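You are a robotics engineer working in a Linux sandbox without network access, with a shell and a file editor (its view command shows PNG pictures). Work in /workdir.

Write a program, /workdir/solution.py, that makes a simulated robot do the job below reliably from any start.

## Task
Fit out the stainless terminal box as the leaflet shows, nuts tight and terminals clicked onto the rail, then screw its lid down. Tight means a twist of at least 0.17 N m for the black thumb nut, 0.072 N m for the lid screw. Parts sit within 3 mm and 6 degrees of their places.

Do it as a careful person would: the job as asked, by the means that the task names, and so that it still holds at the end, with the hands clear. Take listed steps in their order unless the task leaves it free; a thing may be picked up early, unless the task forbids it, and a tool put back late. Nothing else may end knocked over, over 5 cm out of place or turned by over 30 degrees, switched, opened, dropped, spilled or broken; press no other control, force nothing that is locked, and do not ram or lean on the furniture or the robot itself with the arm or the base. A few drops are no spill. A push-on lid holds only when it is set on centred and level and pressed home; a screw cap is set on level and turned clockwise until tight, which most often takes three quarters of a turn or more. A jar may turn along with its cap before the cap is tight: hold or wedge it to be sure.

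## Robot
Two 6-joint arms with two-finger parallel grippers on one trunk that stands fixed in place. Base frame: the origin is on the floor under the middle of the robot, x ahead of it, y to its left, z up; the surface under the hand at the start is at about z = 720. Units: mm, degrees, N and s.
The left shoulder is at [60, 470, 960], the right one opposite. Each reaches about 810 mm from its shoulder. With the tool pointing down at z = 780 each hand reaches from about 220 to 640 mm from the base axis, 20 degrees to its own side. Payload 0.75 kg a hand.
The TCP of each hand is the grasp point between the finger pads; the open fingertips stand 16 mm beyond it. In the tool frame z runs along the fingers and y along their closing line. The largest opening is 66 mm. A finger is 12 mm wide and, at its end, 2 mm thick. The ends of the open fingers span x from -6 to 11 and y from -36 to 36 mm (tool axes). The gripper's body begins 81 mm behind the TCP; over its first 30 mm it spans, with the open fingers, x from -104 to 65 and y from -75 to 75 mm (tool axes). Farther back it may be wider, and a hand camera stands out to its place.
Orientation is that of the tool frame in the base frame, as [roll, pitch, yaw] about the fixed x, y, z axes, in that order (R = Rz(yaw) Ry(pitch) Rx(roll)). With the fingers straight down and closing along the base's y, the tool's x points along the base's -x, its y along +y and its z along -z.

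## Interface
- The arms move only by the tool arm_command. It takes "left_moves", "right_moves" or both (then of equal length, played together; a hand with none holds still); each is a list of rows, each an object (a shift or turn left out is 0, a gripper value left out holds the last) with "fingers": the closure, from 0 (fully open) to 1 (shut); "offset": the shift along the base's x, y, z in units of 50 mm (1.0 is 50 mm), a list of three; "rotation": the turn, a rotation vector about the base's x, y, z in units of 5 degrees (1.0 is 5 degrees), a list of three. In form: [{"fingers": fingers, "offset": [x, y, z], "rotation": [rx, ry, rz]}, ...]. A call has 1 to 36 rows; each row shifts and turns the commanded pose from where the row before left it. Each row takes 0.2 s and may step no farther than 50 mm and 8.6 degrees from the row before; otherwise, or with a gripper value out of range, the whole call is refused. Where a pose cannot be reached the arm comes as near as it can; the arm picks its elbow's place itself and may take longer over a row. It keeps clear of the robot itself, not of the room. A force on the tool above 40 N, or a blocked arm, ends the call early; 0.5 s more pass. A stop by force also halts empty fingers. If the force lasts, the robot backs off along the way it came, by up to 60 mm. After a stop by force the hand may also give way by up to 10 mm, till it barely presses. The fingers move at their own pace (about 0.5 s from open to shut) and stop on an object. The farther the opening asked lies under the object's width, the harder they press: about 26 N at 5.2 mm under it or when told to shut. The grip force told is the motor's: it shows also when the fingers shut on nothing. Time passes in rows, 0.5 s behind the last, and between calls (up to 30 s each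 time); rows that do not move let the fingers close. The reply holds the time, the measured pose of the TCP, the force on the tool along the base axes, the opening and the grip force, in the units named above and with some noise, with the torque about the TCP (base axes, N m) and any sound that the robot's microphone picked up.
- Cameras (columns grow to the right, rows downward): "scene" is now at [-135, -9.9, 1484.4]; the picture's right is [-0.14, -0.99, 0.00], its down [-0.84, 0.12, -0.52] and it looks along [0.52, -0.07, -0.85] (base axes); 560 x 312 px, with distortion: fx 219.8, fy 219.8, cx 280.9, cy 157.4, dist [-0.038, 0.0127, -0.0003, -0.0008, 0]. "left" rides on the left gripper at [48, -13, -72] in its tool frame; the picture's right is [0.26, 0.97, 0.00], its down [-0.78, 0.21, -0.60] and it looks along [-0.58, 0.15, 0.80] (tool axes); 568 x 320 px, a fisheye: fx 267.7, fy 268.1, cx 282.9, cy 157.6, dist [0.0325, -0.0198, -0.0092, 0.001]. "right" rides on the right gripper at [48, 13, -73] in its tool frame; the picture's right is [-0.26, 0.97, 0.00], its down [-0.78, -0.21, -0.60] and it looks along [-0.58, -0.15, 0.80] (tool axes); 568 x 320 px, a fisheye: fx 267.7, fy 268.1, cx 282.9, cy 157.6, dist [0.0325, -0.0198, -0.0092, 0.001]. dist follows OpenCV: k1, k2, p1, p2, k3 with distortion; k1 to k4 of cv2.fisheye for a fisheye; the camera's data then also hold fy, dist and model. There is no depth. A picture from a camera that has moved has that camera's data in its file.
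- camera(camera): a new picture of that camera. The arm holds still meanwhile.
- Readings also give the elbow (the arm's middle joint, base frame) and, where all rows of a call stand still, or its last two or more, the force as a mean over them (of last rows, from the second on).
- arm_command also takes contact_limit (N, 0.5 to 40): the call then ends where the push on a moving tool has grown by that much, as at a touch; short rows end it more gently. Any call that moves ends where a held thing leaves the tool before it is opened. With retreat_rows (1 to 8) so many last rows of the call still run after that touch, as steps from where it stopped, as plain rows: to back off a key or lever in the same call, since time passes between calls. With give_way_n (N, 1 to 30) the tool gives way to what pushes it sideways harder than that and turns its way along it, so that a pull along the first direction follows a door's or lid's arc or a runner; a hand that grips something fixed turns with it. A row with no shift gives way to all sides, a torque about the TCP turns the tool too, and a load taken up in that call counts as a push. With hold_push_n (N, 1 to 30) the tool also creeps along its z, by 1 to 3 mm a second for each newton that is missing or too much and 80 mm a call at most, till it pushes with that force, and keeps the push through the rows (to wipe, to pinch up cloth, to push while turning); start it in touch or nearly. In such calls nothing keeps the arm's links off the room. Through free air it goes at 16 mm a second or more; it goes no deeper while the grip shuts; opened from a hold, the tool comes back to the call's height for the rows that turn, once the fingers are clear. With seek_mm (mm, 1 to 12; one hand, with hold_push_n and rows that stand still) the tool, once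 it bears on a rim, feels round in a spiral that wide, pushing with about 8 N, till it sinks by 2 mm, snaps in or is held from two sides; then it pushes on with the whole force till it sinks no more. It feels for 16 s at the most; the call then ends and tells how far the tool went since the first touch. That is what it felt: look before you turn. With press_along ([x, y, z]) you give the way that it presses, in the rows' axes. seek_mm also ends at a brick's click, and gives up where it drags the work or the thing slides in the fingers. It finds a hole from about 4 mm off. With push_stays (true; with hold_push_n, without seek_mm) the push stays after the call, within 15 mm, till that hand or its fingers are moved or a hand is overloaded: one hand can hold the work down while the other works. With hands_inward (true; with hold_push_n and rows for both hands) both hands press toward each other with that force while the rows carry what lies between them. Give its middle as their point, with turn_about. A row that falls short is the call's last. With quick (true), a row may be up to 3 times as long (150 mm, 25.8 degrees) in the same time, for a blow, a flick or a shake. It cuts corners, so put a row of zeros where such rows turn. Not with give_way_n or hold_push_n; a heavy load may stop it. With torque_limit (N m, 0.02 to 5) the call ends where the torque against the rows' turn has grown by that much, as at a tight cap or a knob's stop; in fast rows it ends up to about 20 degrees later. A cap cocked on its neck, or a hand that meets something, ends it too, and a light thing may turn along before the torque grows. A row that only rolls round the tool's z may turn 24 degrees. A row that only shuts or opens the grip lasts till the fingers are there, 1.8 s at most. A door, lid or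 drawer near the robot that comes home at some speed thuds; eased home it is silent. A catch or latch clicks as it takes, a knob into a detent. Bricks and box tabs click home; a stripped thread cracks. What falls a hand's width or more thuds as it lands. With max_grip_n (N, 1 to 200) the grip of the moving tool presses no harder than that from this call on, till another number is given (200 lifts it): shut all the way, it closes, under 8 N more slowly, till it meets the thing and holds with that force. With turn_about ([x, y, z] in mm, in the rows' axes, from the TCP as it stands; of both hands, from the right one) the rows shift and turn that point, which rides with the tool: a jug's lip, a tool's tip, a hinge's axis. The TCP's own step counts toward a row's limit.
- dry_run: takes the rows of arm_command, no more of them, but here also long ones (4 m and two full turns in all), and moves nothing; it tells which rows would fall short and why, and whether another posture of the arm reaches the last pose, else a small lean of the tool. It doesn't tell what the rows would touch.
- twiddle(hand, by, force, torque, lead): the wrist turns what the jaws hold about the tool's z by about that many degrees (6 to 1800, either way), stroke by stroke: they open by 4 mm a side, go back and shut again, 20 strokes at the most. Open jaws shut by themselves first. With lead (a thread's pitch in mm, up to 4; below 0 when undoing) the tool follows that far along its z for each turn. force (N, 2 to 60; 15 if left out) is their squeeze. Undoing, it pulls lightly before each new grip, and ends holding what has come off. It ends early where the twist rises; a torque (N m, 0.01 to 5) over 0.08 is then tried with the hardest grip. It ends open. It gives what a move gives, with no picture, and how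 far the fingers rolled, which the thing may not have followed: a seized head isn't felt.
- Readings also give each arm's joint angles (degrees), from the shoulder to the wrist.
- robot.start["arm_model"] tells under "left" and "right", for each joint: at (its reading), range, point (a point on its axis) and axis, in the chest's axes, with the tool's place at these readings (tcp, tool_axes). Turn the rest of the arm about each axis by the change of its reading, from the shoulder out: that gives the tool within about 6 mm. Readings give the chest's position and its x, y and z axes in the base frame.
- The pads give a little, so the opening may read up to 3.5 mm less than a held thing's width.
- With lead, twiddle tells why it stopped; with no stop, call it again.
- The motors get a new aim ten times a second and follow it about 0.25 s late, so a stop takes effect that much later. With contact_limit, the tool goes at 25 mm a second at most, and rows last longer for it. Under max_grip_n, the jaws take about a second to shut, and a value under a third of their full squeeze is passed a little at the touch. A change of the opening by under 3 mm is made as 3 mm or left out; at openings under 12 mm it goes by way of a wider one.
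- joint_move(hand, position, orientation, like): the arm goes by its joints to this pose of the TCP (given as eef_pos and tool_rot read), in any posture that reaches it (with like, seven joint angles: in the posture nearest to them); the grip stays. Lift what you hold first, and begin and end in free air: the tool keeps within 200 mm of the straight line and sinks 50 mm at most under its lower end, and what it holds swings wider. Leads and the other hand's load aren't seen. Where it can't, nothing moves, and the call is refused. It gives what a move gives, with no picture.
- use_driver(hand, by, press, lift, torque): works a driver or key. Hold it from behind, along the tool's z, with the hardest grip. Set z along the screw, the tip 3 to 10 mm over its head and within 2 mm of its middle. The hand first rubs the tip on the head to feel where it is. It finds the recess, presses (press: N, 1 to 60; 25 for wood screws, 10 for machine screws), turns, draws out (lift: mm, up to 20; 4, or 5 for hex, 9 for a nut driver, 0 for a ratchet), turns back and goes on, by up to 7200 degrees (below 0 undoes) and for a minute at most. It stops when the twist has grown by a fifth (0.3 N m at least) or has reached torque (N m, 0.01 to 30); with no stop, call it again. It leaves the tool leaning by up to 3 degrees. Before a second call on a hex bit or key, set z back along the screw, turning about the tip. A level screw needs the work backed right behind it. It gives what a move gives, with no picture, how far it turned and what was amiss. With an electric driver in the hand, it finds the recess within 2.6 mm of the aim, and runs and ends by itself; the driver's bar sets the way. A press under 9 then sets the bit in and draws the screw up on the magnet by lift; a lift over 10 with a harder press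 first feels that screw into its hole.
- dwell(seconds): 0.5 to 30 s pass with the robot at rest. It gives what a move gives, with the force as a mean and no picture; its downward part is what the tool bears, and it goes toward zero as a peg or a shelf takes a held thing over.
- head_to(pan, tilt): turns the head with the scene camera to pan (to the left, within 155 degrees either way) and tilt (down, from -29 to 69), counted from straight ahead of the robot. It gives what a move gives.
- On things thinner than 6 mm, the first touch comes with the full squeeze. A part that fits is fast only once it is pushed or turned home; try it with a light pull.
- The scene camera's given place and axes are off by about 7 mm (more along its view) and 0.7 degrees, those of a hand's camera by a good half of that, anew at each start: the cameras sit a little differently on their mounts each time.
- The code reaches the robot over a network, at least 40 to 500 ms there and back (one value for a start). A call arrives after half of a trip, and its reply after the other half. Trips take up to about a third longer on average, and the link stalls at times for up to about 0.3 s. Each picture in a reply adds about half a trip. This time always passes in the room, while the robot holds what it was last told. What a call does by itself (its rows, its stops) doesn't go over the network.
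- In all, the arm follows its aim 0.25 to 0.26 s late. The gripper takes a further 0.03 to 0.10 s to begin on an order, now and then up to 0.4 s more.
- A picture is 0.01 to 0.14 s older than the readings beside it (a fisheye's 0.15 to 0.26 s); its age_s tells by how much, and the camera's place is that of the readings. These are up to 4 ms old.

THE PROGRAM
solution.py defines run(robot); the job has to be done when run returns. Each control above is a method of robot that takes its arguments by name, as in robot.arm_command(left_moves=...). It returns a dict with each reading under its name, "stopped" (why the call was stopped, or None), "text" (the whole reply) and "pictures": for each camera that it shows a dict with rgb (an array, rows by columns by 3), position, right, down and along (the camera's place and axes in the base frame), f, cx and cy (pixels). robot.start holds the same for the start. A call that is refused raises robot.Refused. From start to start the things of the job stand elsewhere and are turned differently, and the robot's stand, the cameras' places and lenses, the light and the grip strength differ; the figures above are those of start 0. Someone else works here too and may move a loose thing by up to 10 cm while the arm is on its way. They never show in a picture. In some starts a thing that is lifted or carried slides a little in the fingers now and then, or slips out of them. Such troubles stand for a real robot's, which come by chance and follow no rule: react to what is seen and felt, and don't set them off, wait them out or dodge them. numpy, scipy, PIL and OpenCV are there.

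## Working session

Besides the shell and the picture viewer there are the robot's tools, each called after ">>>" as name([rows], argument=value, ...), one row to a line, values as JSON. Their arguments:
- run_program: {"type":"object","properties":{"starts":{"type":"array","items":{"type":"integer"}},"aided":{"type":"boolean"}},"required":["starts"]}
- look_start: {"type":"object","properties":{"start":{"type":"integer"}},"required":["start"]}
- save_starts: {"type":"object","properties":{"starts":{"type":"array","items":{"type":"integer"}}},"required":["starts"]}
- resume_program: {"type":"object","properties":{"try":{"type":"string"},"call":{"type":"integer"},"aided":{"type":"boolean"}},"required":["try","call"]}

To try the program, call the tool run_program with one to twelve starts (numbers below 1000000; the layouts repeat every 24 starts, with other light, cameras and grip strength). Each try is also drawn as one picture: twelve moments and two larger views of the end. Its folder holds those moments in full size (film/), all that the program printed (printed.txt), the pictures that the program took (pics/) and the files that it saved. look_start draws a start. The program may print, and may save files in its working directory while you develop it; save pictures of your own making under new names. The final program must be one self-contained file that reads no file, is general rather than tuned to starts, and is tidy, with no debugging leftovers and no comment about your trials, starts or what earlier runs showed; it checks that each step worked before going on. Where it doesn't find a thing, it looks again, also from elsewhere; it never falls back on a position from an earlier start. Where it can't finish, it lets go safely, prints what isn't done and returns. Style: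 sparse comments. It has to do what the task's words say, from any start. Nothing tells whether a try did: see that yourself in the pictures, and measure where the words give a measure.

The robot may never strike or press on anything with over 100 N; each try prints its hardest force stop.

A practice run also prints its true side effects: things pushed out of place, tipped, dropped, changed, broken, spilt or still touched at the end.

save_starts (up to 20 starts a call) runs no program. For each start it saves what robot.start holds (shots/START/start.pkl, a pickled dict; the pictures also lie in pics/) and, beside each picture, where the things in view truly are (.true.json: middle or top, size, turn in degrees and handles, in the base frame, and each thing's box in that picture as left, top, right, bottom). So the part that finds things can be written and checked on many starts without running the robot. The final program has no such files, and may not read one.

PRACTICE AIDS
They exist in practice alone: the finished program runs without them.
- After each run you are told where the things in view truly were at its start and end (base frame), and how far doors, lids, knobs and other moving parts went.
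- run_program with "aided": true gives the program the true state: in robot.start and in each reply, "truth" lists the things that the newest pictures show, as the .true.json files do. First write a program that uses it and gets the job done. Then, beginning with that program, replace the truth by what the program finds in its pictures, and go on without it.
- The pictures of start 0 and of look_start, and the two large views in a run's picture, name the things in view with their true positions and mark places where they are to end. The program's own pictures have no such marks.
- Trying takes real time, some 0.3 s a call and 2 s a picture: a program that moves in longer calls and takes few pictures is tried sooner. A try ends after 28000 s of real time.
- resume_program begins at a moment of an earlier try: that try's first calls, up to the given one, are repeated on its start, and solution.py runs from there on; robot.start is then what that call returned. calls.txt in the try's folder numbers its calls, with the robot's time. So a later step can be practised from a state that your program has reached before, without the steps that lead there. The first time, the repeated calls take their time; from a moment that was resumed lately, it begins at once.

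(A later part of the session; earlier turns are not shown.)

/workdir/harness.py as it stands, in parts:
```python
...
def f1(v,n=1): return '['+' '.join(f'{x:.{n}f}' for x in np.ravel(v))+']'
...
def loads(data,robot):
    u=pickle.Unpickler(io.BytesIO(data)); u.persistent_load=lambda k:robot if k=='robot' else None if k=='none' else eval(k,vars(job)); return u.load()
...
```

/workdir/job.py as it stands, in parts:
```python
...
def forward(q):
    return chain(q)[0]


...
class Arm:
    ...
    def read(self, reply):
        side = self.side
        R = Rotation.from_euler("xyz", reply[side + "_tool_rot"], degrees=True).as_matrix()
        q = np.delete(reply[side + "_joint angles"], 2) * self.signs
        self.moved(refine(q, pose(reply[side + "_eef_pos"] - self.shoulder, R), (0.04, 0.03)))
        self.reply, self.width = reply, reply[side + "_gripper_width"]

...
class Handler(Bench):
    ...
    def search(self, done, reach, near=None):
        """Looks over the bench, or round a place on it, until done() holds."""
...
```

```bash
cd /workdir && sed -n '684,730p;799,853p' runs/021_start56/log.txt | cut -c1-330
```

```text
676 1693  PICK grey terminal [306 -69 726] left cost 14.4 lean -50 w 48 final True square True
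678 1709   go l [-55 42 102 -105 28 132] [1.5 2.7 -0.6 0.2 -0.0 0.1]
679 1709   TRUE ing plate [464 -50 739] y-90 t0 | inal rail [465 -51 749] y-90 t0 | thumb nut [464 27 748] y-160 t0 | thumb nut [464 -127 748] y151 t0 |  terminal [465 1 759] y90 t0 |  terminal [465 -12 759] y89 t0
679 1709   look l 1.9s fing 0.87/4/169 grey  0.91/4/156 box 0.70/2/141 mount 0.83/1/25 rail! 0.32/0/25 drive 0.68/1/105 white 0.91/4/96 red t 0.71/1/98 lid s 0.60/3/44 -red terminal 
680 1712    jaws 59.0 -> 59.2 0.1N
681 1714    line [6.0 2.3 0.7 0.0 -0.0 0.5]
684 1717    settle True [1.5 -0.3 1.1 -0.2 0.2 -0.1]
685 1718    line [1.1 0.5 0.1 -0.1 0.2 -0.1]
685 1718    settle True [1.1 0.5 0.1 -0.1 0.2 -0.1]
686 1720    jaws 0.0 -> 46.9 23.9N
687 1721    line [-1.8 0.7 -6.0 0.3 0.4 -0.2]
689 1731   go l [-41 52 65 -43 44 -104] [0.2 2.2 1.9 0.0 -0.3 -0.0]
690 1731   TRUE ing plate [464 -50 739] y-90 t0 | inal rail [465 -51 749] y-90 t0 | thumb nut [464 27 748] y-160 t0 | thumb nut [464 -127 748] y151 t0 |  terminal [465 1 759] y90 t0 |  terminal [465 -22 804] y90 t2 |  terminal [465 -12 759] y89 t0
690 1731   look l 0.5s box 0.78/5/155 grey  0.89/5/141 mount 0.81/5/181 rail 0.93/8/159 green 0.68/1/101 grey  0.86/2/58 cable 0.81/5/123 inhand [0.7 -0.2 -0.8 0.3 -0.7 0.1]
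692 1734    settle True [-0.8 -0.4 0.1 -0.3 -0.0 0.1]
693 1735    line [0.5 -0.1 -1.8 -0.0 -0.0 0.2]
693 1735    settle True [0.5 -0.1 -0.8 -0.0 -0.0 0.2]
694 1735   TRUE ing plate [464 -50 739] y-90 t0 | inal rail [465 -51 749] y-90 t0 | thumb nut [464 27 748] y-160 t0 | thumb nut [464 -127 748] y151 t0 |  terminal [465 1 759] y90 t0 |  terminal [465 -29 767] y90 t1 |  terminal [465 -12 759] y89 t0
694 1735   look l 0.5s box 0.83/4/134 grey  0.83/1/147 mount 0.83/3/147 rail 0.95/10/140 grey  0.78/2/99 green 0.76/3/102 cable 0.95/0/19 inhand [0.8 -0.2 -0.9 0.3 -0.6 0.1]
695 1737    settle True [0.3 -0.5 0.9 -0.4 -0.1 -0.1]
697 1739   lower to 1.5: True h 1.1 [0.6 -4.6 1.1 -0.5 -0.2 -0.0]
697 1739   lower to 0.5: True h 1.1 [0.6 -4.6 1.1 -0.5 -0.2 -0.0]
699 1741    settle False [0.4 -3.1 -0.0 -0.5 0.4 -0.6]
700 1741   TRUE ing plate [464 -49 739] y-90 t0 | inal rail [465 -50 749] y-90 t0 | thumb nut [464 28 748] y-160 t0 | thumb nut [464 -126 748] y151 t0 |  terminal [465 2 759] y90 t0 |  terminal [465 -27 759] y89 t1 |  terminal [465 -11 759] y89 t0
700 1741   look l 0.5s box 0.56/23/128 grey  0.88/1/103 mount 0.74/12/138 rail 0.93/9/118 grey  0.97/23/101 green! 0.46/7/98 inhand [0.9 -0.1 -0.7 0.1 -0.2 0.1]
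702 1744    settle False [0.5 -3.5 -0.0 0.1 0.6 -0.4]
703 1744   TRUE ing plate [464 -48 739] y-90 t0 | inal rail [465 -50 749] y-90 t0 | thumb nut [464 28 748] y-160 t0 | thumb nut [464 -126 748] y151 t0 |  terminal [465 2 759] y90 t0 |  terminal [465 -27 759] y89 t2 |  terminal [465 -11 759] y89 t0
703 1744   look l 0.6s box 0.73/23/128 grey  0.86/1/104 mount 0.68/4/141 rail 0.90/6/111 grey  0.96/17/102 green! 0.49/4/102 inhand [1.0 -0.0 -0.7 -0.1 -0.1 0.0]
705 1747    settle False [0.8 -3.9 0.4 0.1 0.9 -1.0]
706 1747   TRUE ing plate [464 -48 739] y-90 t0 | inal rail [465 -50 749] y-90 t0 | thumb nut [464 28 748] y-160 t0 | thumb nut [464 -126 748] y151 t0 |  terminal [465 2 759] y90 t0 |  terminal [465 -27 759] y89 t2 |  terminal [465 -11 759] y89 t0
706 1747   look l 0.5s box 0.67/12/126 grey  0.81/1/110 mount 0.84/11/140 rail 0.96/6/105 grey  0.99/7/101 green! 0.47/9/102 inhand [1.0 -0.0 -0.7 -0.1 -0.1 0.0]
708 1750    settle False [0.8 -3.9 0.0 0.0 1.2 -1.2]
709 1750   TRUE ing plate [464 -48 739] y-90 t0 | inal rail [465 -50 749] y-90 t0 | thumb nut [464 28 748] y-159 t0 | thumb nut [464 -126 748] y151 t0 |  terminal [465 2 759] y90 t0 |  terminal [465 -27 759] y89 t2 |  terminal [465 -11 759] y89 t0
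709 1750   look l 0.5s box 0.75/5/126 grey  0.86/1/105 mount 0.86/5/137 rail 0.93/4/106 grey  0.98/4/102 green! 0.50/5/101 inhand [0.9 -0.0 -0.7 -0.1 -0.2 0.0]
709 1750 TROUBLE in fit_terminal : the grey terminal does not click onto the rail
710 1752   TEXT arm_command stopped in row 5 (left hand): the force on the tool passed its limit at 40 N (the readings are from after the stop); the commanded pose is now the measured one stopped in row 5 (left hand): the force on the tool passed its limit at 40 N (the readings are from after the stop); the commanded pose is now
710 1752 TROUBLE in lift_clear : stopped in row 5 (left hand): the force on the tool passed its limit at 40 N (the readings are from after the stop); the commanded pose is now the measured one
711 1754   TEXT arm_command stopped in row 5 (left hand): the force on the tool passed its limit at 40 N (the readings are from after the stop); the commanded pose is now the measured one stopped in row 5 (left hand): the force on the tool passed its limit at 40 N (the readings are from after the stop); the commanded pose is now
711 1754 TROUBLE in lift_clear : stopped in row 5 (left hand): the force on the tool passed its limit at 40 N (the readings are from after the stop); the commanded pose is now the measured one
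712 1756   TEXT arm_command stopped in row 5 (left hand): the force on the tool passed its limit at 40 N (the readings are from after the stop); the commanded pose is now the measured one stopped in row 5 (left hand): the force on the tool passed its limit at 40 N (the readings are from after the stop); the commanded pose is now
712 1756 TROUBLE in lift_clear : stopped in row 5 (left hand): the force on the tool passed its limit at 40 N (the readings are from after the stop); the commanded pose is now the measured one
713 1757   TEXT arm_command stopped in row 5 (left hand): the force on the tool passed its limit at 40 N (the readings are from after the stop); the commanded pose is now the measured one heard: pop / stopped in row 5 (left hand): the force on the tool passed its limit at 40 N (the readings are from after the stop); the commande
713 1757 TROUBLE in lift_clear : stopped in row 5 (left hand): the force on the tool passed its limit at 40 N (the readings are from after the stop); the commanded pose is now the measured one
715 1760    anchor True
716 1761    jaws 0.0 -> 47.3 23.7N
716 1761  SET [364 180 720] lean 40
717 1765   go l [-27 30 123 -80 36 -45] [-3.8 4.0 -0.8 0.1 0.2 0.1]
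780 1868  PICK grey terminal [304 -69 726] left cost 14.4 lean -50 w 48 final True square True
782 1883   go l [-55 42 102 -105 28 132] [4.8 2.0 2.1 -0.4 0.0 0.5]
783 1883   TRUE ing plate [464 -48 739] y-90 t0 | inal rail [465 -50 749] y-90 t0 | thumb nut [464 28 748] y-159 t0 | thumb nut [464 -126 748] y151 t0 |  terminal [465 2 759] y90 t0 |  terminal [465 -24 759] y-91 t0
783 1883   look l 1.9s fing 0.87/3/168 grey  0.89/4/154 box 0.74/2/153 rail! 0.22/2/28 drive 0.80/1/105 grey  0.83/3/34 white 0.84/3/102 lid s! 0.45/1/45 lid s 0.64/1/48 
784 1887    jaws 59.0 -> 59.2 0.1N
785 1888    line [2.8 2.0 0.7 -0.2 0.0 0.3]
786 1889    settle True [1.2 0.9 -0.3 0.1 -0.3 0.2]
787 1891    line [2.8 0.6 0.1 0.0 -0.2 0.2]
788 1892    settle True [1.3 -0.1 0.5 -0.1 0.3 -0.0]
789 1893    jaws 0.0 -> 46.9 24.1N
790 1894    line [-0.4 -0.6 -5.9 0.3 0.5 -0.0]
792 1904   go l [-42 54 61 -42 45 -107] [2.4 2.7 -1.7 -0.1 -0.1 0.4]
793 1904   TRUE ing plate [464 -48 739] y-90 t0 | inal rail [465 -50 749] y-90 t0 | thumb nut [464 28 748] y-159 t0 | thumb nut [464 -126 748] y151 t0 |  terminal [465 2 759] y90 t0 |  terminal [467 -34 800] y90 t0 |  terminal [465 -24 759] y-91 t0
793 1904   look l 0.7s box 0.68/10/140 grey  0.85/2/147 mount 0.95/5/186 rail 0.95/4/138 grey ! 0.30/6/101 grey  0.72/2/60 green 0.91/5/102 inhand [0.9 -0.0 -0.7 -0.1 0.3 0.0]
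795 1907    settle True [-1.6 -1.0 -0.2 -0.6 -1.1 0.3]
796 1908    line [0.4 0.1 -0.6 0.2 0.1 -0.4]
796 1908    settle True [0.4 0.1 0.4 0.2 0.1 -0.4]
797 1908   TRUE ing plate [464 -48 739] y-90 t0 | inal rail [465 -50 749] y-90 t0 | thumb nut [464 28 748] y-159 t0 | thumb nut [464 -126 748] y151 t0 |  terminal [465 2 759] y90 t0 |  terminal [465 -41 768] y89 t1 |  terminal [465 -24 759] y-91 t0
797 1908   look l 0.6s box 0.63/6/122 grey  0.87/1/138 mount 0.86/3/148 rail 0.90/2/131 grey  0.79/3/99 grey ! 0.19/8/103 green 0.78/3/103 inhand [1.1 -0.0 -0.7 -0.2 0.6 0.0]
798 1910    settle True [0.3 -0.6 1.4 -0.3 0.4 -0.3]
800 1913   lower to 1.5: True h 1.1 [0.4 -4.5 1.1 -0.3 0.5 0.0]
800 1913   lower to 0.5: True h 1.1 [0.4 -4.5 1.1 -0.3 0.5 0.0]
802 1914    settle False [0.6 -3.5 0.4 0.0 0.4 -0.8]
803 1914   TRUE ing plate [464 -48 739] y-90 t0 | inal rail [465 -50 749] y-90 t0 | thumb nut [464 28 748] y-159 t0 | thumb nut [464 -126 748] y151 t0 |  terminal [465 2 759] y90 t0 |  terminal [465 -39 759] y89 t1 |  terminal [465 -24 759] y-91 t0
803 1914   look l 0.5s box 0.66/12/114 grey  0.86/1/110 mount 0.84/10/143 rail 0.91/8/107 grey  0.90/8/102 grey ! 0.25/7/103 green 0.69/10/103 inhand [1.2 0.1 -0.6 -0.5 1.0 -0.1]
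805 1917    settle False [0.8 -3.8 0.6 0.5 0.7 -1.0]
806 1917   TRUE ing plate [464 -48 739] y-90 t0 | inal rail [465 -50 749] y-90 t0 | thumb nut [464 28 748] y-159 t0 | thumb nut [464 -126 748] y151 t0 |  terminal [465 2 759] y90 t0 |  terminal [465 -39 759] y89 t2 |  terminal [465 -24 759] y-91 t0
806 1917   look l 0.5s box 0.40/5/114 grey  0.76/1/140 mount 0.80/1/146 rail 0.97/2/101 grey  0.83/6/102 grey ! 0.21/12/103 green 0.77/1/103 inhand [1.1 0.1 -0.7 -0.4 0.6 -0.0]
808 1920    settle False [0.9 -3.9 0.8 1.0 0.9 -0.8]
809 1920   TRUE ing plate [464 -48 739] y-90 t0 | inal rail [465 -50 749] y-90 t0 | thumb nut [464 28 748] y-159 t0 | thumb nut [464 -126 748] y151 t0 |  terminal [465 2 759] y90 t0 |  terminal [465 -39 759] y89 t2 |  terminal [465 -24 759] y-91 t0
809 1920   look l 0.5s box 0.76/6/116 grey  0.76/2/141 mount 0.84/1/144 rail 0.98/1/87 grey  0.76/6/102 grey ! 0.17/13/103 green 0.71/0/103 inhand [1.1 0.0 -0.6 -0.3 0.7 -0.1]
811 1923    settle False [1.0 -4.0 1.7 0.8 1.0 -1.0]
812 1923   TRUE ing plate [464 -48 739] y-90 t0 | inal rail [465 -50 749] y-90 t0 | thumb nut [464 28 748] y-159 t0 | thumb nut [464 -126 748] y151 t0 |  terminal [465 2 759] y90 t0 |  terminal [465 -39 760] y89 t2 |  terminal [465 -24 759] y-91 t0
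812 1923   look l 0.5s box 0.69/6/116 grey  0.80/2/141 mount 0.83/1/143 rail 0.97/1/89 grey  0.75/4/101 grey ! 0.17/8/103 green 0.65/1/103 inhand [1.1 0.0 -0.6 -0.3 0.7 -0.1]
817 1931   press (10, 14, 18, 23): False
817 1931 TROUBLE in fit_terminal : the grey terminal does not click onto the rail
818 1933   TEXT arm_command stopped in row 4 (left hand): the force on the tool passed its limit at 40 N (the readings are from after the stop); the commanded pose is now the measured one stopped in row 4 (left hand): the force on the tool passed its limit at 40 N (the readings are from after the stop); the commanded pose is now
818 1933 TROUBLE in lift_clear : stopped in row 4 (left hand): the force on the tool passed its limit at 40 N (the readings are from after the stop); the commanded pose is now the measured one
819 1934   TEXT arm_command stopped in row 5 (left hand): the force on the tool passed its limit at 40 N (the readings are from after the stop); the commanded pose is now the measured one heard: pop / stopped in row 5 (left hand): the force on the tool passed its limit at 40 N (the readings are from after the stop); the commande
819 1934 TROUBLE in lift_clear : stopped in row 5 (left hand): the force on the tool passed its limit at 40 N (the readings are from after the stop); the commanded pose is now the measured one
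821 1937    anchor True
822 1938    jaws 0.0 -> 47.3 24.1N
822 1938  SET [364 170 720] lean 40
823 1942   go l [-29 30 122 -79 35 -48] [2.5 0.1 2.7 -0.4 0.2 0.4]
824 1942   TRUE ing plate [464 -48 739] y-90 t0 | inal rail [465 -50 749] y-90 t0 | thumb nut [464 28 748] y-159 t0 | thumb nut [464 -126 748] y151 t0 |  terminal [465 2 759] y90 t0 |  terminal [362 171 770] y90 t1 |  terminal [362 187 767] y-89 t10
824 1942   look l 0.2s grey  0.81/2/144 lid 0.99/1/83 inhand [1.5 0.0 -1.0 0.0 2.0 0.2]
825 1944    line [4.5 -21.1 22.9 -3.1 -1.4 -0.8]
827 1946    settle False [4.4 -21.6 22.4 -3.2 -1.6 -1.0]
828 1948    line [4.9 -21.9 24.0 -3.5 -1.8 -0.7]
829 1949    line [4.5 -19.7 20.7 -3.1 -1.3 -0.5]
830 1951    line [3.5 -18.4 19.5 -2.9 -1.0 -0.6]
831 1952    jaws 59.0 -> 59.2 0.1N
832 1954    line [-2.3 -1.8 -3.5 0.1 0.4 -0.5]
833 1954   TRUE ing plate [464 -48 739] y-90 t0 | inal rail [465 -50 749] y-90 t0 | thumb nut [464 28 748] y-159 t0 | thumb nut [464 -126 748] y151 t0 |  terminal [465 2 759] y90 t0 |  terminal [366 119 739] y92 t90
833 1954   look l 3.0s fing 1.00/1/168 grey ! 0.25/6/105 lid 0.93/1/61 -grey terminal 
```

```bash
cd /workdir && tail -22 runs/021_start48/log.txt | cut -c1-300; sed -n 138,152p src/e_arm.py | cut -c1-200
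```

```text
1725 3565    settle True [-0.1 -0.3 0.4 -0.3 -0.0 0.0]
1727 3571    stroke lim 0.00 (True, False) tw -0.120 Mz 0.120 lag6 0.90 w 7.6 at 6/6 low 77.4 back 77.4
1729 3573    settle True [0.5 -0.2 -1.4 -0.6 0.2 0.3]
1731 3576   TEXT arm_command stopped in row 2 (left hand): the torque grew by the amount asked; the commanded pose is now the measured one stopped in row 2 (left hand): the torque grew by the amount asked; the commanded pose is now the measured one
1732 3577    jaws 15.0 -> 14.8 0.1N
1733 3578    anchor True
1734 3579    stroke lim 0.03 (True, True) tw 0.130 Mz -0.130 lag6 41.91 w 7.8 at 0/6 low 77.4 back 77.4
1737 3582    settle False [-0.9 1.6 -1.8 -0.5 0.2 0.2]
1739 3587    stroke lim 0.00 (True, False) tw -0.170 Mz 0.170 lag6 0.63 w 7.6 at 6/6 low 77.2 back 77.5
1740 3589    line [-1.5 1.6 -1.1 0.1 0.1 0.0]
1740 3589 DONE tighten_screw (-108, -63) lags [-0.55 0.15 0.08 0.04 -0.06 -0.39] [0.05 -0.11 0.30 -0.19 -0.35 -0.19]
1740 3589 STATE 1740 
1741 3594 WORK ENDED 20
1742 3599   go r [46 51 47 -0 79 137] [6.3 -2.6 -3.1 0.0 -0.4 -0.2]
1743 3599   TRUE ing plate [464 -50 739] y-90 t0 | inal rail [465 -51 749] y-90 t0 | ble entry [388 -95 777] y-90 t0 | ble entry [388 -5 777] y-90 t0 | nless lid [464 -51 804] y-90 t0 | thumb nut [464 -127 748] y28 t0 | thumb nut [465 27 748] y160 t0 |  terminal [465 1 759] y-90 t0 |  terminal [465 
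1743 3599   look r 0.3s fing 0.99/1/165 lid 0.90/8/155 drive 0.70/9/61 
1744 3602    line [7.5 -3.3 16.3 0.6 -0.7 -0.6]
1748 3605    settle False [8.1 -1.4 16.0 0.1 -0.3 -0.5]
1749 3606    jaws 0.0 -> 0.0 25.3N
1754 3613 PULL 0.0 [np.float64(5.3), np.float64(2.9), np.float64(3.3), np.float64(10.1)]
1755 3614    jaws 26.0 -> 25.6 0.1N
1757 3617    anchor True
        if not np.isfinite(aims).all():
            raise Trouble("a pose is out of reach")
        aims = np.clip(aims, (-174, -103, CRANK + 6, -174, -104, -174), (174, 69.9, 177, 174, 125, 174))
        rows, self.opening = self.rows(aims, openings), openings[-1]
        for i in range(0, len(rows), 36):
            reply = self.robot.arm_command(**{self.side + "_moves": rows[i:i + 36]}, **options)
            self.read(reply)
            self.sounds += " ".join(line for line in reply["text"].lower().splitlines() if "heard" in line)
            if reply["stopped"] or "now the measured one" in reply["text"]:
                self.aim, self.anchored = self.q, False
                raise Trouble(reply["stopped"] or "the arm fell short")
            self.anchored &= "out of reach" not in reply["text"]
        self.aim = aims[-1]

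    def follow(self, path, rest=0, push=None, learn=False, jaws=None, **options):
```

```bash
cd /workdir && cat > a1.py <<'E'
import re,glob,sys,numpy as np
from job import *
rows=[]
for d in sorted(glob.glob('runs/%s_start*'%sys.argv[1])):
    L=open(d+'/log.txt').read().split('\n'); cur=None
    for l in L:
        if 'STEP fit_terminal' in l: cur=dict(s=d[-2:],n=l.split()[-1],sets=[],t0=int(l.split()[1]),pop=0)
        if cur is None: continue
        m=re.search(r'go ([lr]) \[([-\d ]+)\]',l)
        if m and 'lean' not in cur: cur['go']=(m.group(1),np.array(m.group(2).split(),float))
        if 'lower to' in l and 'lean' not in cur:
            T=forward(cur['go'][1]); cur['lean']=np.degrees(np.arctan2(-T[1,2],-T[2,2])); cur['t1']=int(l.split()[1])
        if 'lean' in cur and ' settle ' in l: cur['sets'].append(float(re.search(r'\[(.*)\]',l).group(1).split()[1]))
        if 'lean' in cur and ('DONE fit_terminal' in l or 'TROUBLE' in l):
            rows.append((cur['lean'],cur['s'],cur['n'],cur['go'][0],cur['sets'],'ok' if 'DONE' in l else l[-50:],int(l.split()[1])-cur['t1'])); cur=None
for r in sorted(rows,key=lambda r:r[0]): print('%.0f'%r[0],*r[1:])
E
python a1.py 021
```

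```text
-47 61 0 r [-1.8] ok 11
-41 58 5 r [-1.6] ok 8
-40 50 5 r [-0.7] ok 10
-38 53 6 r [-0.3] ok 12
-33 54 4 r [-1.6] ok 9
-31 69 1 r [-4.2, -3.8, -3.7, -3.7] l : the grey terminal does not click onto the rail 8
-31 69 1 r [-3.4, -2.8, -2.8, -2.7] ok 14
-30 58 4 r [-2.1] ok 11
-28 61 1 r [-2.2] ok 17
-27 53 7 r [-0.6] ok 11
-27 53 8 r [-3.5, -1.3] ok 10
-24 54 6 r [-1.0] ok 9
-23 54 5 r [-1.4] ok 10
-23 54 7 r [-1.4] ok 8
-22 50 4 r [-1.9] ok 10
-21 50 3 r [-1.5] ok 10
-21 50 1 r [-2.4] ok 9
-21 69 2 r [-2.0] ok 10
-21 58 6 r [-0.2] ok 9
-20 58 7 r [-1.0] ok 11
-20 69 4 r [-1.9] ok 9
-20 50 2 r [-1.4] ok 9
-19 69 3 r [-4.0, -0.8] ok 11
-18 63 1 r [-0.8] ok 8
-18 67 4 r [-0.9] ok 9
-18 61 5 r [-0.9] ok 16
-18 61 4 r [-2.1, -2.3, -2.3, -2.4] ok 20
-18 63 0 r [-1.2] ok 9
-17 61 3 r [-1.5] ok 14
-17 61 2 r [-0.7] ok 10
-17 67 2 r [-1.2] ok 9
-17 67 3 r [-0.8] ok 9
-17 48 3 r [-1.6] ok 12
-16 48 0 r [-2.4] ok 12
-13 54 8 r [-1.2] ok 8
-12 50 8 r [-0.1] ok 10
-11 50 6 r [-2.0] ok 12
-11 50 7 r [-4.5, -4.2, -4.0, -3.8]  : the green terminal does not click onto the rail 11
-11 50 7 r [-1.0] ok 9
-10 58 8 r [0.2] ok 8
-10 69 6 r [-0.9] ok 8
-10 69 7 r [-0.5] ok 9
-10 69 8 r [0.0] ok 8
-9 69 5 r [-6.0, -0.2] ok 10
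-8 67 5 r [-0.5] ok 9
-8 61 6 r [-0.6] ok 15
-8 63 2 r [-0.7] ok 8
-8 63 3 r [-0.9] l : the grey terminal does not click onto the rail 10
-8 63 3 r [-0.8] l : the grey terminal does not click onto the rail 9
-8 63 3 r [-0.8] l : the grey terminal does not click onto the rail 9
-8 67 6 r [-0.4] ok 8
-8 48 2 r [-1.0] ok 10
-7 48 5 r [-0.9] ok 7
-7 48 6 r [-1.5] ok 10
-7 61 7 r [-4.9, -0.3] ok 18
-7 63 3 r [-4.0, -0.4] l : the grey terminal does not click onto the rail 10
-7 63 3 r [-0.2] l : the grey terminal does not click onto the rail 9
-7 63 3 r [-2.3, -2.1, -1.9, -2.0] l : the grey terminal does not click onto the rail 17
-7 63 3 r [-4.6, -0.8] l : the grey terminal does not click onto the rail 13
-7 63 3 r [-1.8, -1.5] l : the grey terminal does not click onto the rail 12
-7 48 1 r [-1.4] ok 8
-7 67 7 r [-0.5] ok 9
-7 48 4 r [-1.0] ok 8
-7 61 8 r [0.3] ok 9
-1 54 2 l [-1.6, -1.3, -1.1, -1.2] ok 18
-1 54 1 l [-1.4, -0.9] ok 14
-1 54 0 l [-0.1] ok 8
1 58 0 l [-1.5] ok 7
2 58 1 l [-3.6, -3.6, -3.6, -3.5] l : the grey terminal does not click onto the rail 16
2 58 1 l [-2.9, -2.1] ok 10
2 58 2 l [-2.3] ok 9
2 58 3 l [-2.9, -2.9, -3.1, -3.1] ok 16
2 67 0 l [-1.2] ok 7
3 67 8 r [-5.2, -0.1] ok 11
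3 48 7 r [-1.2] ok 9
3 48 8 r [-0.2] ok 8
8 53 3 l [-0.1] ok 9
8 53 0 l [-1.0] ok 8
8 53 1 l [-0.9] ok 9
8 53 2 l [0.1] ok 7
13 67 1 l [-1.3] ok 9
18 54 3 l [-0.6] ok 8
18 53 4 l [-1.1] ok 13
18 56 1 l [-3.9, -3.4] ok 18
19 53 5 l [-0.8] ok 8
19 56 0 l [-1.8] ok 10
19 56 2 l [0.2] ok 9
22 50 0 l [-2.0] ok 8
24 69 0 l [-1.3] ok 9
39 56 2 l [-3.1, -3.5, -3.9, -3.9] l : the grey terminal does not click onto the rail 11
39 53 3 l [-2.9, -3.0, -3.2, -3.2] l : the grey terminal does not click onto the rail 9
39 56 3 l [-3.5, -3.8, -3.9, -4.0] l : the grey terminal does not click onto the rail 18
39 54 2 l [-2.8, -3.0, -3.0, -3.0] l : the grey terminal does not click onto the rail 20
40 54 3 l [-3.4, -3.5, -3.4, -3.4] l : the grey terminal does not click onto the rail 11
43 69 2 l [-3.1, -3.0, -2.9, -2.6] l : the grey terminal does not click onto the rail 8
```

```bash
cd /workdir && f(){ n=$(grep -n "TROUBLE in fit_terminal" runs/021_start$1/log.txt | sed -n "$2p" | cut -d: -f1); sed -n "$((n-$3)),$((n+2))p" runs/021_start$1/log.txt | sed -E 's/TRUE.*thumb nut[^|]*\|/TRUE/; s/ terminal//g' | cut -c1-250; echo; }; f 69 1 17; f 50 1 17; f 58 1 17
```

```text
551 1220   TRUE  [514 -15 769] y-90 t2 |  [515 1 759] y91 t0
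551 1220   look r 0.4s box 0.71/7/143 grey  0.89/0/164 mount 0.69/10/121 rail 0.87/12/77 inhand [1.4 -0.0 -1.2 -0.0 -1.6 -0.3]
552 1222    settle True [0.0 -0.0 1.3 -0.4 -0.3 -0.1]
554 1224   lower to 1.5: True h 0.5 [0.1 -4.2 0.5 -0.1 -0.4 0.1]
554 1224   lower to 0.5: True h 0.5 [0.1 -4.2 0.5 -0.1 -0.4 0.1]
556 1225    settle False [0.6 -4.2 0.0 -0.1 -0.4 -0.5]
557 1225   TRUE  [516 -15 759] y-91 t2 |  [515 1 759] y90 t0
557 1225   look r 0.4s box 0.74/7/103 grey  0.95/0/155 mount 0.71/4/125 rail 0.89/9/70 green 0.92/3/47 inhand [1.4 -0.1 -1.1 0.1 -1.5 -0.4]
559 1228    settle False [0.6 -3.8 0.1 -0.3 -0.5 -0.5]
560 1228   TRUE  [516 -14 759] y-91 t2 |  [515 1 759] y90 t0
560 1228   look r 0.4s box 0.74/5/109 grey  0.93/0/154 mount 0.73/2/125 rail 0.87/6/70 green 0.90/2/48 inhand [1.4 -0.1 -1.1 0.2 -1.6 -0.4]
562 1230    settle False [0.6 -3.7 0.0 -0.3 -0.6 -0.5]
563 1230   TRUE  [516 -14 759] y-91 t2 |  [515 1 759] y90 t0
563 1230   look r 0.4s box 0.72/5/112 grey  0.95/0/143 mount 0.76/2/125 rail 0.85/4/70 green 0.91/2/69 inhand [1.4 -0.1 -1.1 0.0 -1.6 -0.4]
565 1232    settle False [0.8 -3.7 0.1 -0.1 -0.5 -0.5]
566 1232   TRUE  [516 -14 759] y-91 t2 |  [515 1 759] y90 t0
566 1232   look r 0.4s box 0.74/4/107 grey  0.94/0/155 mount 0.75/2/124 rail 0.87/7/70 green 0.93/1/64 inhand [1.3 -0.1 -1.0 0.2 -1.4 -0.3]
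566 1232 TROUBLE in fit_terminal : the grey does not click onto the rail
568 1235    anchor True
569 1236    jaws 0.0 -> 46.7 33.2N

828 1866   TRUE  [415 -144 768] y89 t0 |  [415 -62 759] y90 t0 |  [415 -88 759] y89 t0 |  [415 -75 759] y89 t0 |  [415 -101 759] y89 t0 |  [415 -113 759] y-91 t0 |  [415 -126 759] y89 t0 |  [415 -49 759] y90 t0
828 1866   look r 0.5s box 0.87/9/223 green 0.89/0/162 mount 0.94/6/119 rail 0.95/4/42 lid 0.96/4/150 red t 0.73/3/48 blue  0.72/2/65 blue  0.87/0/85 inhand [0.8 -0.2 1.1 0.7 -0.4 0.4]
828 1866    settle True [0.1 -0.5 1.2 0.5 -0.6 -0.5]
830 1870   lower to 1.5: True h 1.1 [0.3 -4.6 1.1 0.9 -0.9 0.0]
830 1870   lower to 0.5: True h 1.1 [0.3 -4.6 1.1 0.9 -0.9 0.0]
832 1872    settle False [0.4 -4.5 -0.8 1.0 -1.3 -0.6]
833 1872   TRUE  [415 -143 759] y89 t1 |  [415 -62 759] y90 t0 |  [415 -88 759] y89 t0 |  [415 -75 759] y89 t0 |  [415 -101 759] y89 t0 |  [415 -113 759] y-91 t0 |  [415 -126 759] y89 t0 |  [415 -49 759] y90 t0
833 1872   look r 0.5s box 0.79/4/190 green 0.92/1/154 mount 0.94/1/102 rail 0.98/19/33 lid 0.93/0/54 red t 0.90/4/101 blue  0.72/2/63 blue  0.89/2/74 inhand [0.7 -0.2 1.1 0.7 -0.6 0.4]
835 1875    settle False [0.3 -4.2 -0.3 1.2 -1.3 -0.6]
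836 1875   TRUE  [415 -143 759] y89 t1 |  [415 -62 759] y90 t0 |  [415 -88 759] y89 t0 |  [415 -75 759] y89 t0 |  [415 -101 759] y89 t0 |  [415 -113 759] y-91 t0 |  [415 -126 759] y89 t0 |  [415 -49 759] y90 t0
836 1875   look r 0.5s box 0.89/5/185 green 0.94/0/154 mount 0.93/4/111 rail 0.96/13/33 lid 0.87/0/60 red t 0.86/3/100 blue  0.77/1/63 blue  0.93/0/75 inhand [0.8 -0.2 1.1 0.7 -0.5 0.3]
838 1878    settle False [0.3 -4.0 -0.2 1.1 -1.4 -0.5]
839 1878   TRUE  [415 -142 759] y89 t1 |  [415 -62 759] y90 t0 |  [415 -88 759] y89 t0 |  [415 -75 759] y89 t0 |  [415 -101 759] y89 t0 |  [415 -113 759] y-91 t0 |  [415 -126 759] y89 t0 |  [415 -49 759] y90 t0
839 1878   look r 0.5s box 0.82/5/184 green 0.93/0/155 mount 0.91/3/113 rail 0.97/12/33 lid 0.84/0/62 red t 0.90/2/97 blue  0.73/1/62 blue  0.95/0/73 inhand [0.8 -0.2 1.1 0.7 -0.5 0.4]
841 1881    settle False [0.2 -3.8 -0.3 1.2 -1.4 -0.6]
842 1881   TRUE  [415 -142 759] y89 t1 |  [415 -62 759] y90 t0 |  [415 -88 759] y89 t0 |  [415 -75 759] y89 t0 |  [415 -101 759] y89 t0 |  [415 -113 759] y-91 t0 |  [415 -126 759] y89 t0 |  [415 -49 759] y90 t0
842 1881   look r 0.5s box 0.82/3/187 green 0.94/0/154 mount 0.91/6/112 rail 0.96/7/34 lid 0.90/0/58 red t 0.89/3/100 blue  0.74/0/62 blue  0.93/0/75 inhand [0.8 -0.1 1.1 0.6 -0.5 0.4]
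842 1881 TROUBLE in fit_terminal : the green does not click onto the rail
844 1884    anchor True
845 1885    jaws 0.0 -> 46.8 26.9N

435 1020   look l 0.3s box 0.77/5/171 grey  0.88/0/157 mount 0.91/4/127 rail 0.96/0/78 lid 1.00/1/39 green 0.96/0/52 inhand [-0.5 0.3 -0.5 -0.6 -0.3 -0.0]
435 1020    settle True [-0.4 0.2 0.2 -0.0 -0.2 -0.4]
437 1023   lower to 1.5: True h 0.6 [-0.3 -4.2 0.6 0.0 -0.5 0.1]
437 1023   lower to 0.5: True h 0.6 [-0.3 -4.2 0.6 0.0 -0.5 0.1]
439 1024    settle False [-0.4 -3.6 0.5 -0.1 -0.0 -0.0]
440 1024   TRUE  [465 101 759] y90 t0 |  [465 86 760] y-90 t0
440 1024   look l 0.4s box 0.82/9/103 grey  0.76/0/163 mount 0.93/9/121 rail 0.98/5/83 lid 0.97/0/18 green 0.93/2/92 inhand [-0.5 0.2 -0.6 -0.5 -0.4 -0.0]
442 1027    settle False [-0.4 -3.6 0.1 0.2 -0.1 -0.0]
443 1027   TRUE  [465 101 759] y90 t0 |  [465 86 760] y-90 t0
443 1027   look l 0.4s box 0.60/6/102 grey  0.80/0/154 mount 0.91/21/121 rail 0.96/14/80 lid 0.90/1/18 green 0.95/3/91 inhand [-0.5 0.2 -0.5 -0.5 -0.4 -0.0]
445 1029    settle False [-0.1 -3.6 0.2 0.3 -0.0 -0.0]
446 1029   TRUE  [465 101 759] y90 t0 |  [465 86 760] y-90 t0
446 1029   look l 0.4s box 0.85/3/100 grey  0.80/0/155 mount 0.90/2/121 rail 0.97/0/83 lid 0.90/0/18 green 0.95/1/92 inhand [-0.5 0.2 -0.6 -0.5 -0.5 -0.0]
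448 1032    settle False [-0.1 -3.5 0.1 0.5 0.1 -0.0]
449 1032   TRUE  [465 101 759] y90 t0 |  [465 86 760] y-90 t0
449 1032   look l 0.4s box 0.84/8/107 grey  0.84/0/153 mount 0.92/7/121 rail 0.96/3/76 lid 0.89/0/17 green 0.95/1/90 inhand [-0.5 0.2 -0.6 -0.5 -0.4 -0.1]
454 1039   press (10, 14, 18, 23): False
454 1039 TROUBLE in fit_terminal : the grey does not click onto the rail
456 1042    anchor True
457 1042    jaws 0.0 -> 46.8 33.1N
```

```bash
cd /workdir && for s in 48 50 53 54 58 61 67 69; do echo "== $s"; grep TRUE runs/021_start$s/log.txt | tail -1 | sed -E 's/ terminal/T/g; s/thumb //g; s/ t0//g' | cut -c1-640; done; grep -n "grey terminal\|white term" runs/021_start63/log.txt | grep -E "PICK|\+grey|\+white|-grey|-white" | sed -E 's/look.*(\+|-)(grey|white)/look \1\2/' | cut -c1-130 | head -24
```

```text
== 48
1743 3599   TRUE ing plate [464 -50 739] y-90 | inal rail [465 -51 749] y-90 | ble entry [388 -95 777] y-90 | ble entry [388 -5 777] y-90 | nless lid [464 -51 804] y-90 | nut [464 -127 748] y28 | nut [465 27 748] y160 | T [465 1 759] y-90 | T [465 -12 759] y90 | T [465 -25 759] y-90 | T [465 -50 759] y-90 | T [465 -63 759] y-90 | T [465 -76 759] y-90 | T [465 -89 759] y90 | end stop [465 -102 759] y-90 | lid screw [528 57 790] y97
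== 50
1551 3426   TRUE ing plate [415 -100 739] y-90 | inal rail [416 -101 749] y-90 | ble entry [339 -55 777] y-90 | ble entry [340 -145 777] y-90 | nless lid [415 -100 804] y90 | nut [415 -23 748] y130 | nut [415 -177 748] y-177 | T [416 -139 759] y90 | T [416 -62 759] y90 | T [416 -88 759] y89 | T [416 -75 759] y89 | T [416 -100 759] y89 | T [416 -113 759] y-91 | T [416 -126 759] y89 | T [416 -49 759] y90 | end stop [416 -152 759] y90
== 53
1755 3292   TRUE ing plate [514 49 739] y-90 | inal rail [515 48 749] y-90 | ble entry [438 94 777] y-90 | ble entry [438 4 777] y-90 | nless lid [514 49 804] y90 | nut [515 126 748] y174 | nut [515 -28 748] y128 | T [515 100 759] y90 | T [515 88 759] y90 | T [515 62 759] y90 | T [515 75 760] y90 | T [515 49 759] y90 | T [515 36 759] y-90 | T [515 24 759] y-90 | T [515 11 759] y-90 | end stop [515 -2 759] y-91
== 54
1601 3494   TRUE ing plate [464 51 739] y-90 | inal rail [465 49 749] y-90 | ble entry [388 5 777] y-90 | ble entry [389 95 777] y-90 t1 | nless lid [465 50 804] y90 | nut [464 -27 748] y0 | nut [465 127 748] y-92 | T [466 101 759] y-90 | T [466 76 760] y89 | T [465 63 759] y90 | T [466 88 760] y-91 | T [465 37 759] y-91 | T [465 50 759] y-91 | T [465 24 759] y-91 | T [465 12 759] y-90 | end stop [465 -1 759] y-91
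== 58
1572 3282   TRUE ing plate [464 50 739] y-90 | inal rail [465 49 749] y-90 | ble entry [388 95 777] y-90 | ble entry [389 5 777] y-90 | nless lid [464 50 804] y-90 | nut [464 -28 748] y-163 | nut [464 126 748] y150 | T [465 101 759] y90 | T [465 88 759] y-90 | T [465 62 759] y-90 | T [465 75 759] y90 | T [465 49 759] y-90 | T [465 37 759] y-91 | T [465 24 759] y-90 | T [465 11 759] y-90 | end stop [465 -2 759] y-90
== 61
2128 4318   TRUE ing plate [564 -100 739] y-90 | inal rail [564 -101 749] y-90 | ble entry [489 -146 777] y-90 | ble entry [489 -56 777] y-90 | nless lid [565 -100 804] y90 | nut [565 -178 748] y63 | nut [564 -24 748] y96 | T [564 -139 759] y-90 | T [564 -75 759] y90 | T [564 -88 759] y90 | T [564 -62 759] y89 | T [564 -113 759] y-90 | T [564 -101 759] y-90 | T [564 -49 759] y-91 | end stop [564 -152 759] y90 | lid screw [628 -208 793] y-160
== 67
1503 3176   TRUE ing plate [464 0 739] y-90 | inal rail [465 -1 749] y-90 | ble entry [389 44 777] y-90 | ble entry [388 -45 777] y-90 | nless lid [464 0 804] y-90 | nut [465 76 748] y78 | nut [464 -78 748] y-156 | T [465 -39 759] y-90 | T [465 12 759] y-91 | T [465 25 759] y-91 | T [465 38 759] y-90 | T [465 -1 759] y-91 | T [465 -26 759] y-90 | T [465 51 759] y90 | end stop [465 -52 759] y-90 | lid screw [401 -109 790] y-32
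== 69
1710 3332   TRUE ing plate [514 -51 739] y-90 | inal rail [515 -51 749] y-90 | ble entry [438 -95 777] y-90 | ble entry [439 -6 777] y-90 | nless lid [515 -51 804] y90 | nut [515 26 748] y-166 | nut [514 -128 748] y-68 | T [515 -89 759] y-90 | T [515 -25 759] y90 | T [515 -38 759] y90 | T [516 -12 760] y-90 | T [515 -50 759] y-90 | T [515 -63 759] y90 | T [515 -76 759] y90 | T [515 1 759] y90 | end stop [515 -102 759] y90
23:21 76   look +grey terminal[351 -341 726] +red terminal[521 -337 726] +lid screw[439 -419 723] +lid screw[406 -236 723] +lid sc
25:23 84   look +grey terminal[711 -464 726] +blue terminal[564 -259 726] +green terminal[312 -165 726] +cable entry[653 -236 737]
27:25 93   look +white terminal[309 -268 726] +thumb nut[402 61 734] 
549:505 1133  PICK grey terminal [352 -340 726] right cost 17.5 lean 0 w 48 final False square True
571:522 1163  PICK grey terminal [303 -138 726] right cost 12.4 lean 40 w 48 final False square True
593:536 1188  PICK grey terminal [303 0 737] right cost 2.0 lean 20 w 48 final True square True
627:562 1227  PICK grey terminal [421 -526 726] right cost 17.6 lean 10 w 48 final False square True
649:576 1255  PICK grey terminal [302 -138 726] right cost 11.0 lean 40 w 48 final False square True
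671:590 1284  PICK grey terminal [302 2 737] right cost 1.3 lean 10 w 48 final True square True
706:613 1320  PICK grey terminal [711 -463 726] right cost 8.0 lean 33 w 57 final False square False
728:629 1357  PICK grey terminal [303 2 726] left cost 10.5 lean 40 w 48 final False square True
750:645 1390  PICK grey terminal [304 -1 736] right cost 0.5 lean 10 w 48 final True square True
794:686 1455  PICK grey terminal [364 -39 737] right cost 0.4 lean 10 w 48 final True square True
835:721 1505  PICK grey terminal [363 -38 737] right cost 0.4 lean 10 w 48 final True square True
879:760 1559  PICK grey terminal [363 -38 737] right cost 0.4 lean 10 w 48 final True square True
920:797 1620  PICK grey terminal [363 -38 737] right cost 0.4 lean 10 w 48 final True square True
961:831 1678  PICK grey terminal [362 -38 737] right cost 0.4 lean 10 w 48 final True square True
1005:869 1732  PICK grey terminal [362 -37 737] right cost 0.4 lean 10 w 48 final True square True
1055:914 1790  PICK grey terminal [362 -39 737] right cost 0.4 lean 10 w 48 final True square True
```

```bash
cd /workdir && grep -n "def tones" -A22 src/f_see.py | cut -c1-200; cat > a2.py <<'E'
import glob,re
from harness import *
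for d in sorted(glob.glob('runs/021_start*')):
    fs=sorted(glob.glob(d+'/state_*.pkl'),key=lambda f:int(re.findall(r'\d+',f)[-1]))
    for f in (fs[0],fs[-1]):
        b=loads(open(f,'rb').read(),None)
        print(d[-2:],' | '.join(f"{t.colour[0]} n{len(t.shades)} {f1(np.percentile(t.shades,(0,50,100)),2) if t.shades else ''}" for t in b.terminals if t.colour in('grey','white')))
E
python a2.py; cat src/d_belief.py | sed -n '/class Thing/,$p'
```

```text
87:    def tones(self):
88-        """Log red/green, blue/green and brightness against the mat nearby, and the mat itself."""
89-        log = np.log(self.image + 4)
90-        tones = np.dstack([log[..., 0] - log[..., 1], log[..., 2] - log[..., 1], log[..., 1]])
91-        mat = (np.abs(tones[..., 0] + 0.44) < 0.24) & (np.abs(tones[..., 1] - 0.03) < 0.24) & (self.image[..., 1] > 45)
92-        mat = ~grow(~mat, 2)
93-        usual = np.median(tones[mat], axis=0) if mat.sum() > 200 else np.array([-0.41, 0.01, 4.9])
94-        small = cv2.resize(np.dstack([(tones - usual) * mat[..., None], mat]).astype(np.float32), None, fx=0.25, fy=0.25, interpolation=cv2.INTER_AREA)
95-        near = cv2.resize(smooth(small, 7), tuple(self.size))
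96-        return (tones - usual - near[..., :3] / (near[..., 3:] + 0.02)).astype(np.float32), mat
97-
98-    def evidence(self, colour):
99-        """How much each pixel looks like a part of this colour, from 0 to 1."""
100-        u, v, light = np.moveaxis(self.tones[0], 2, 0)
101-        a, b = CHROMA.get(colour, CHROMA["plain"])
102-        share, off = (u * a + v * b) / (a * a + b * b), np.abs(u * b - v * a) / np.hypot(a, b)
103-        if colour in CHROMA:
104-            off, share = off / np.maximum(share, 1), np.minimum(share, 1)
105-        found = np.clip(2.5 * share - (0.45 if colour == "steel" else 0.75), 0, 1) * (share < 2) * np.clip(2 - off / (0.11 + 0.14 * np.hypot(a, b)), 0, 1)
106-        if colour in CHROMA:
107-            return cv2.morphologyEx(found.astype(np.float32), cv2.MORPH_CLOSE, cv2.getStructuringElement(cv2.MORPH_ELLIPSE, (11, 11)))
108-        return np.maximum(found, light < -1.2).astype(np.float32)
109-
48 g n3 [0.24 0.27 0.33] | g n2 [0.22 0.22 0.22] | g n1 [0.20 0.20 0.20] | w n2 [0.59 0.63 0.67]
48 g n19 [-0.81 0.28 0.35] | g n18 [-0.65 0.24 0.46] | g n14 [-0.61 0.21 0.38] | w n26 [-0.18 0.61 0.78]
50 g n5 [-0.43 0.21 0.25] | g n5 [-0.42 0.20 0.23] | g n3 [0.29 0.30 0.33] | w n1 [0.73 0.73 0.73]
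50 g n11 [-0.47 0.21 0.46] | g n11 [-0.42 0.20 0.44] | g n16 [-0.38 0.32 0.43] | w n11 [-0.01 0.63 0.75]
53 g n3 [0.01 0.30 0.34] | g n2 [0.25 0.27 0.30] | g n2 [0.12 0.17 0.22] | w n2 [0.62 0.64 0.65]
53 g n10 [-0.11 0.31 0.40] | g n8 [0.15 0.27 0.42] | g n8 [-0.61 0.25 0.35] | w n19 [0.09 0.62 0.77]
54 g n3 [0.24 0.26 0.28] | g n3 [0.19 0.26 0.27] | g n3 [0.23 0.25 0.27] | w n4 [0.37 0.61 0.69]
54 g n9 [0.11 0.28 0.33] | g n15 [-0.88 0.22 0.39] | g n10 [0.18 0.26 0.50] | w n41 [0.02 0.63 0.78]
56 g n2 [0.20 0.25 0.31] | g n3 [0.17 0.26 0.27] | g n2 [0.24 0.25 0.26] | w n4 [0.46 0.51 0.59]
56 g n24 [-0.59 0.24 0.42] | g n21 [-0.56 0.26 0.48] | g n15 [-0.12 0.24 0.35] | w n23 [0.15 0.52 0.74]
58 g n4 [0.32 0.36 0.36] | g n3 [0.18 0.19 0.21] | g n2 [0.18 0.18 0.18] | w n4 [0.64 0.68 0.77]
58 g n11 [-0.57 0.32 0.42] | g n8 [-0.54 0.20 0.37] | g n10 [0.18 0.21 0.28] | w n6 [0.03 0.72 0.76]
61 g n2 [0.23 0.25 0.27] | g n5 [0.22 0.33 0.39] | g n4 [0.19 0.25 0.29] | w n1 [0.52 0.52 0.52]
61 g n10 [-0.54 0.23 0.30] | g n14 [-0.54 0.34 0.44] | g n11 [-0.45 0.25 0.40] | w n7 [-0.10 0.53 0.72]
63 g n3 [0.21 0.22 0.23] | g n4 [-0.32 0.22 0.26] | g n4 [0.46 0.50 0.52] | w n2 [0.23 0.26 0.30]
63 g n8 [-0.60 0.24 0.33] | g n11 [-0.62 0.24 0.39] | g n4 [0.46 0.50 0.52] | w n12 [-0.68 0.17 0.30]
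64 g n2 [0.34 0.36 0.39] | g n2 [0.24 0.24 0.25] | g n2 [0.26 0.27 0.28] | w n3 [0.52 0.61 0.61]
64 g n2 [0.34 0.36 0.39] | g n2 [0.24 0.24 0.25] | g n2 [0.26 0.27 0.28] | w n3 [0.52 0.61 0.61]
67 g n4 [-0.54 0.31 0.37] | g n4 [0.20 0.23 0.25] | g n3 [0.21 0.27 0.28] | w n3 [0.51 0.58 0.60]
67 g n17 [-0.54 0.22 0.50] | g n16 [-0.62 0.20 0.50] | g n13 [0.08 0.28 0.42] | w n22 [-0.02 0.09 0.72]
69 g n5 [0.24 0.25 0.31] | g n4 [0.27 0.31 0.35] | g n4 [0.20 0.26 0.26] | w n2 [0.55 0.57 0.60]
69 g n15 [-0.54 0.25 0.42] | g n22 [-0.55 0.23 0.36] | g n25 [-0.55 0.24 0.37] | w n26 [-0.17 0.54 0.75]
70 g n3 [0.13 0.17 0.22] | g n3 [0.19 0.20 0.23] | g n2 [0.18 0.31 0.44] | w n3 [0.59 0.61 0.66]
70 g n3 [0.13 0.17 0.22] | g n3 [0.19 0.20 0.23] | g n6 [-0.47 0.24 0.51] | w n5 [0.26 0.61 0.66]
class Thing(Frame):
    """A part; it has no parent while its place is unknown."""

    def __init__(self, belief, kind, colour):
        super().__init__(belief)
        self.kind, self.model, self.colour = kind, kind.model, colour
        self.fitted, self.handled, self.turned, self.failures = False, False, 0.0, 0
        self.shades, self.votes, self.last_seen = [], 0.0, None

    def __str__(self):
        return f"{self.colour} terminal" if self.kind is TERMINAL else self.kind.name

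    def middle(self):
        return apply(self.pose(), self.model.middle)

    def forget(self):
        self.last_seen = self.middle()
        self.reset(None, np.eye(4), spread(0, 0))
        self.fitted, self.votes, self.turned = False, 0.0, 0.0
```

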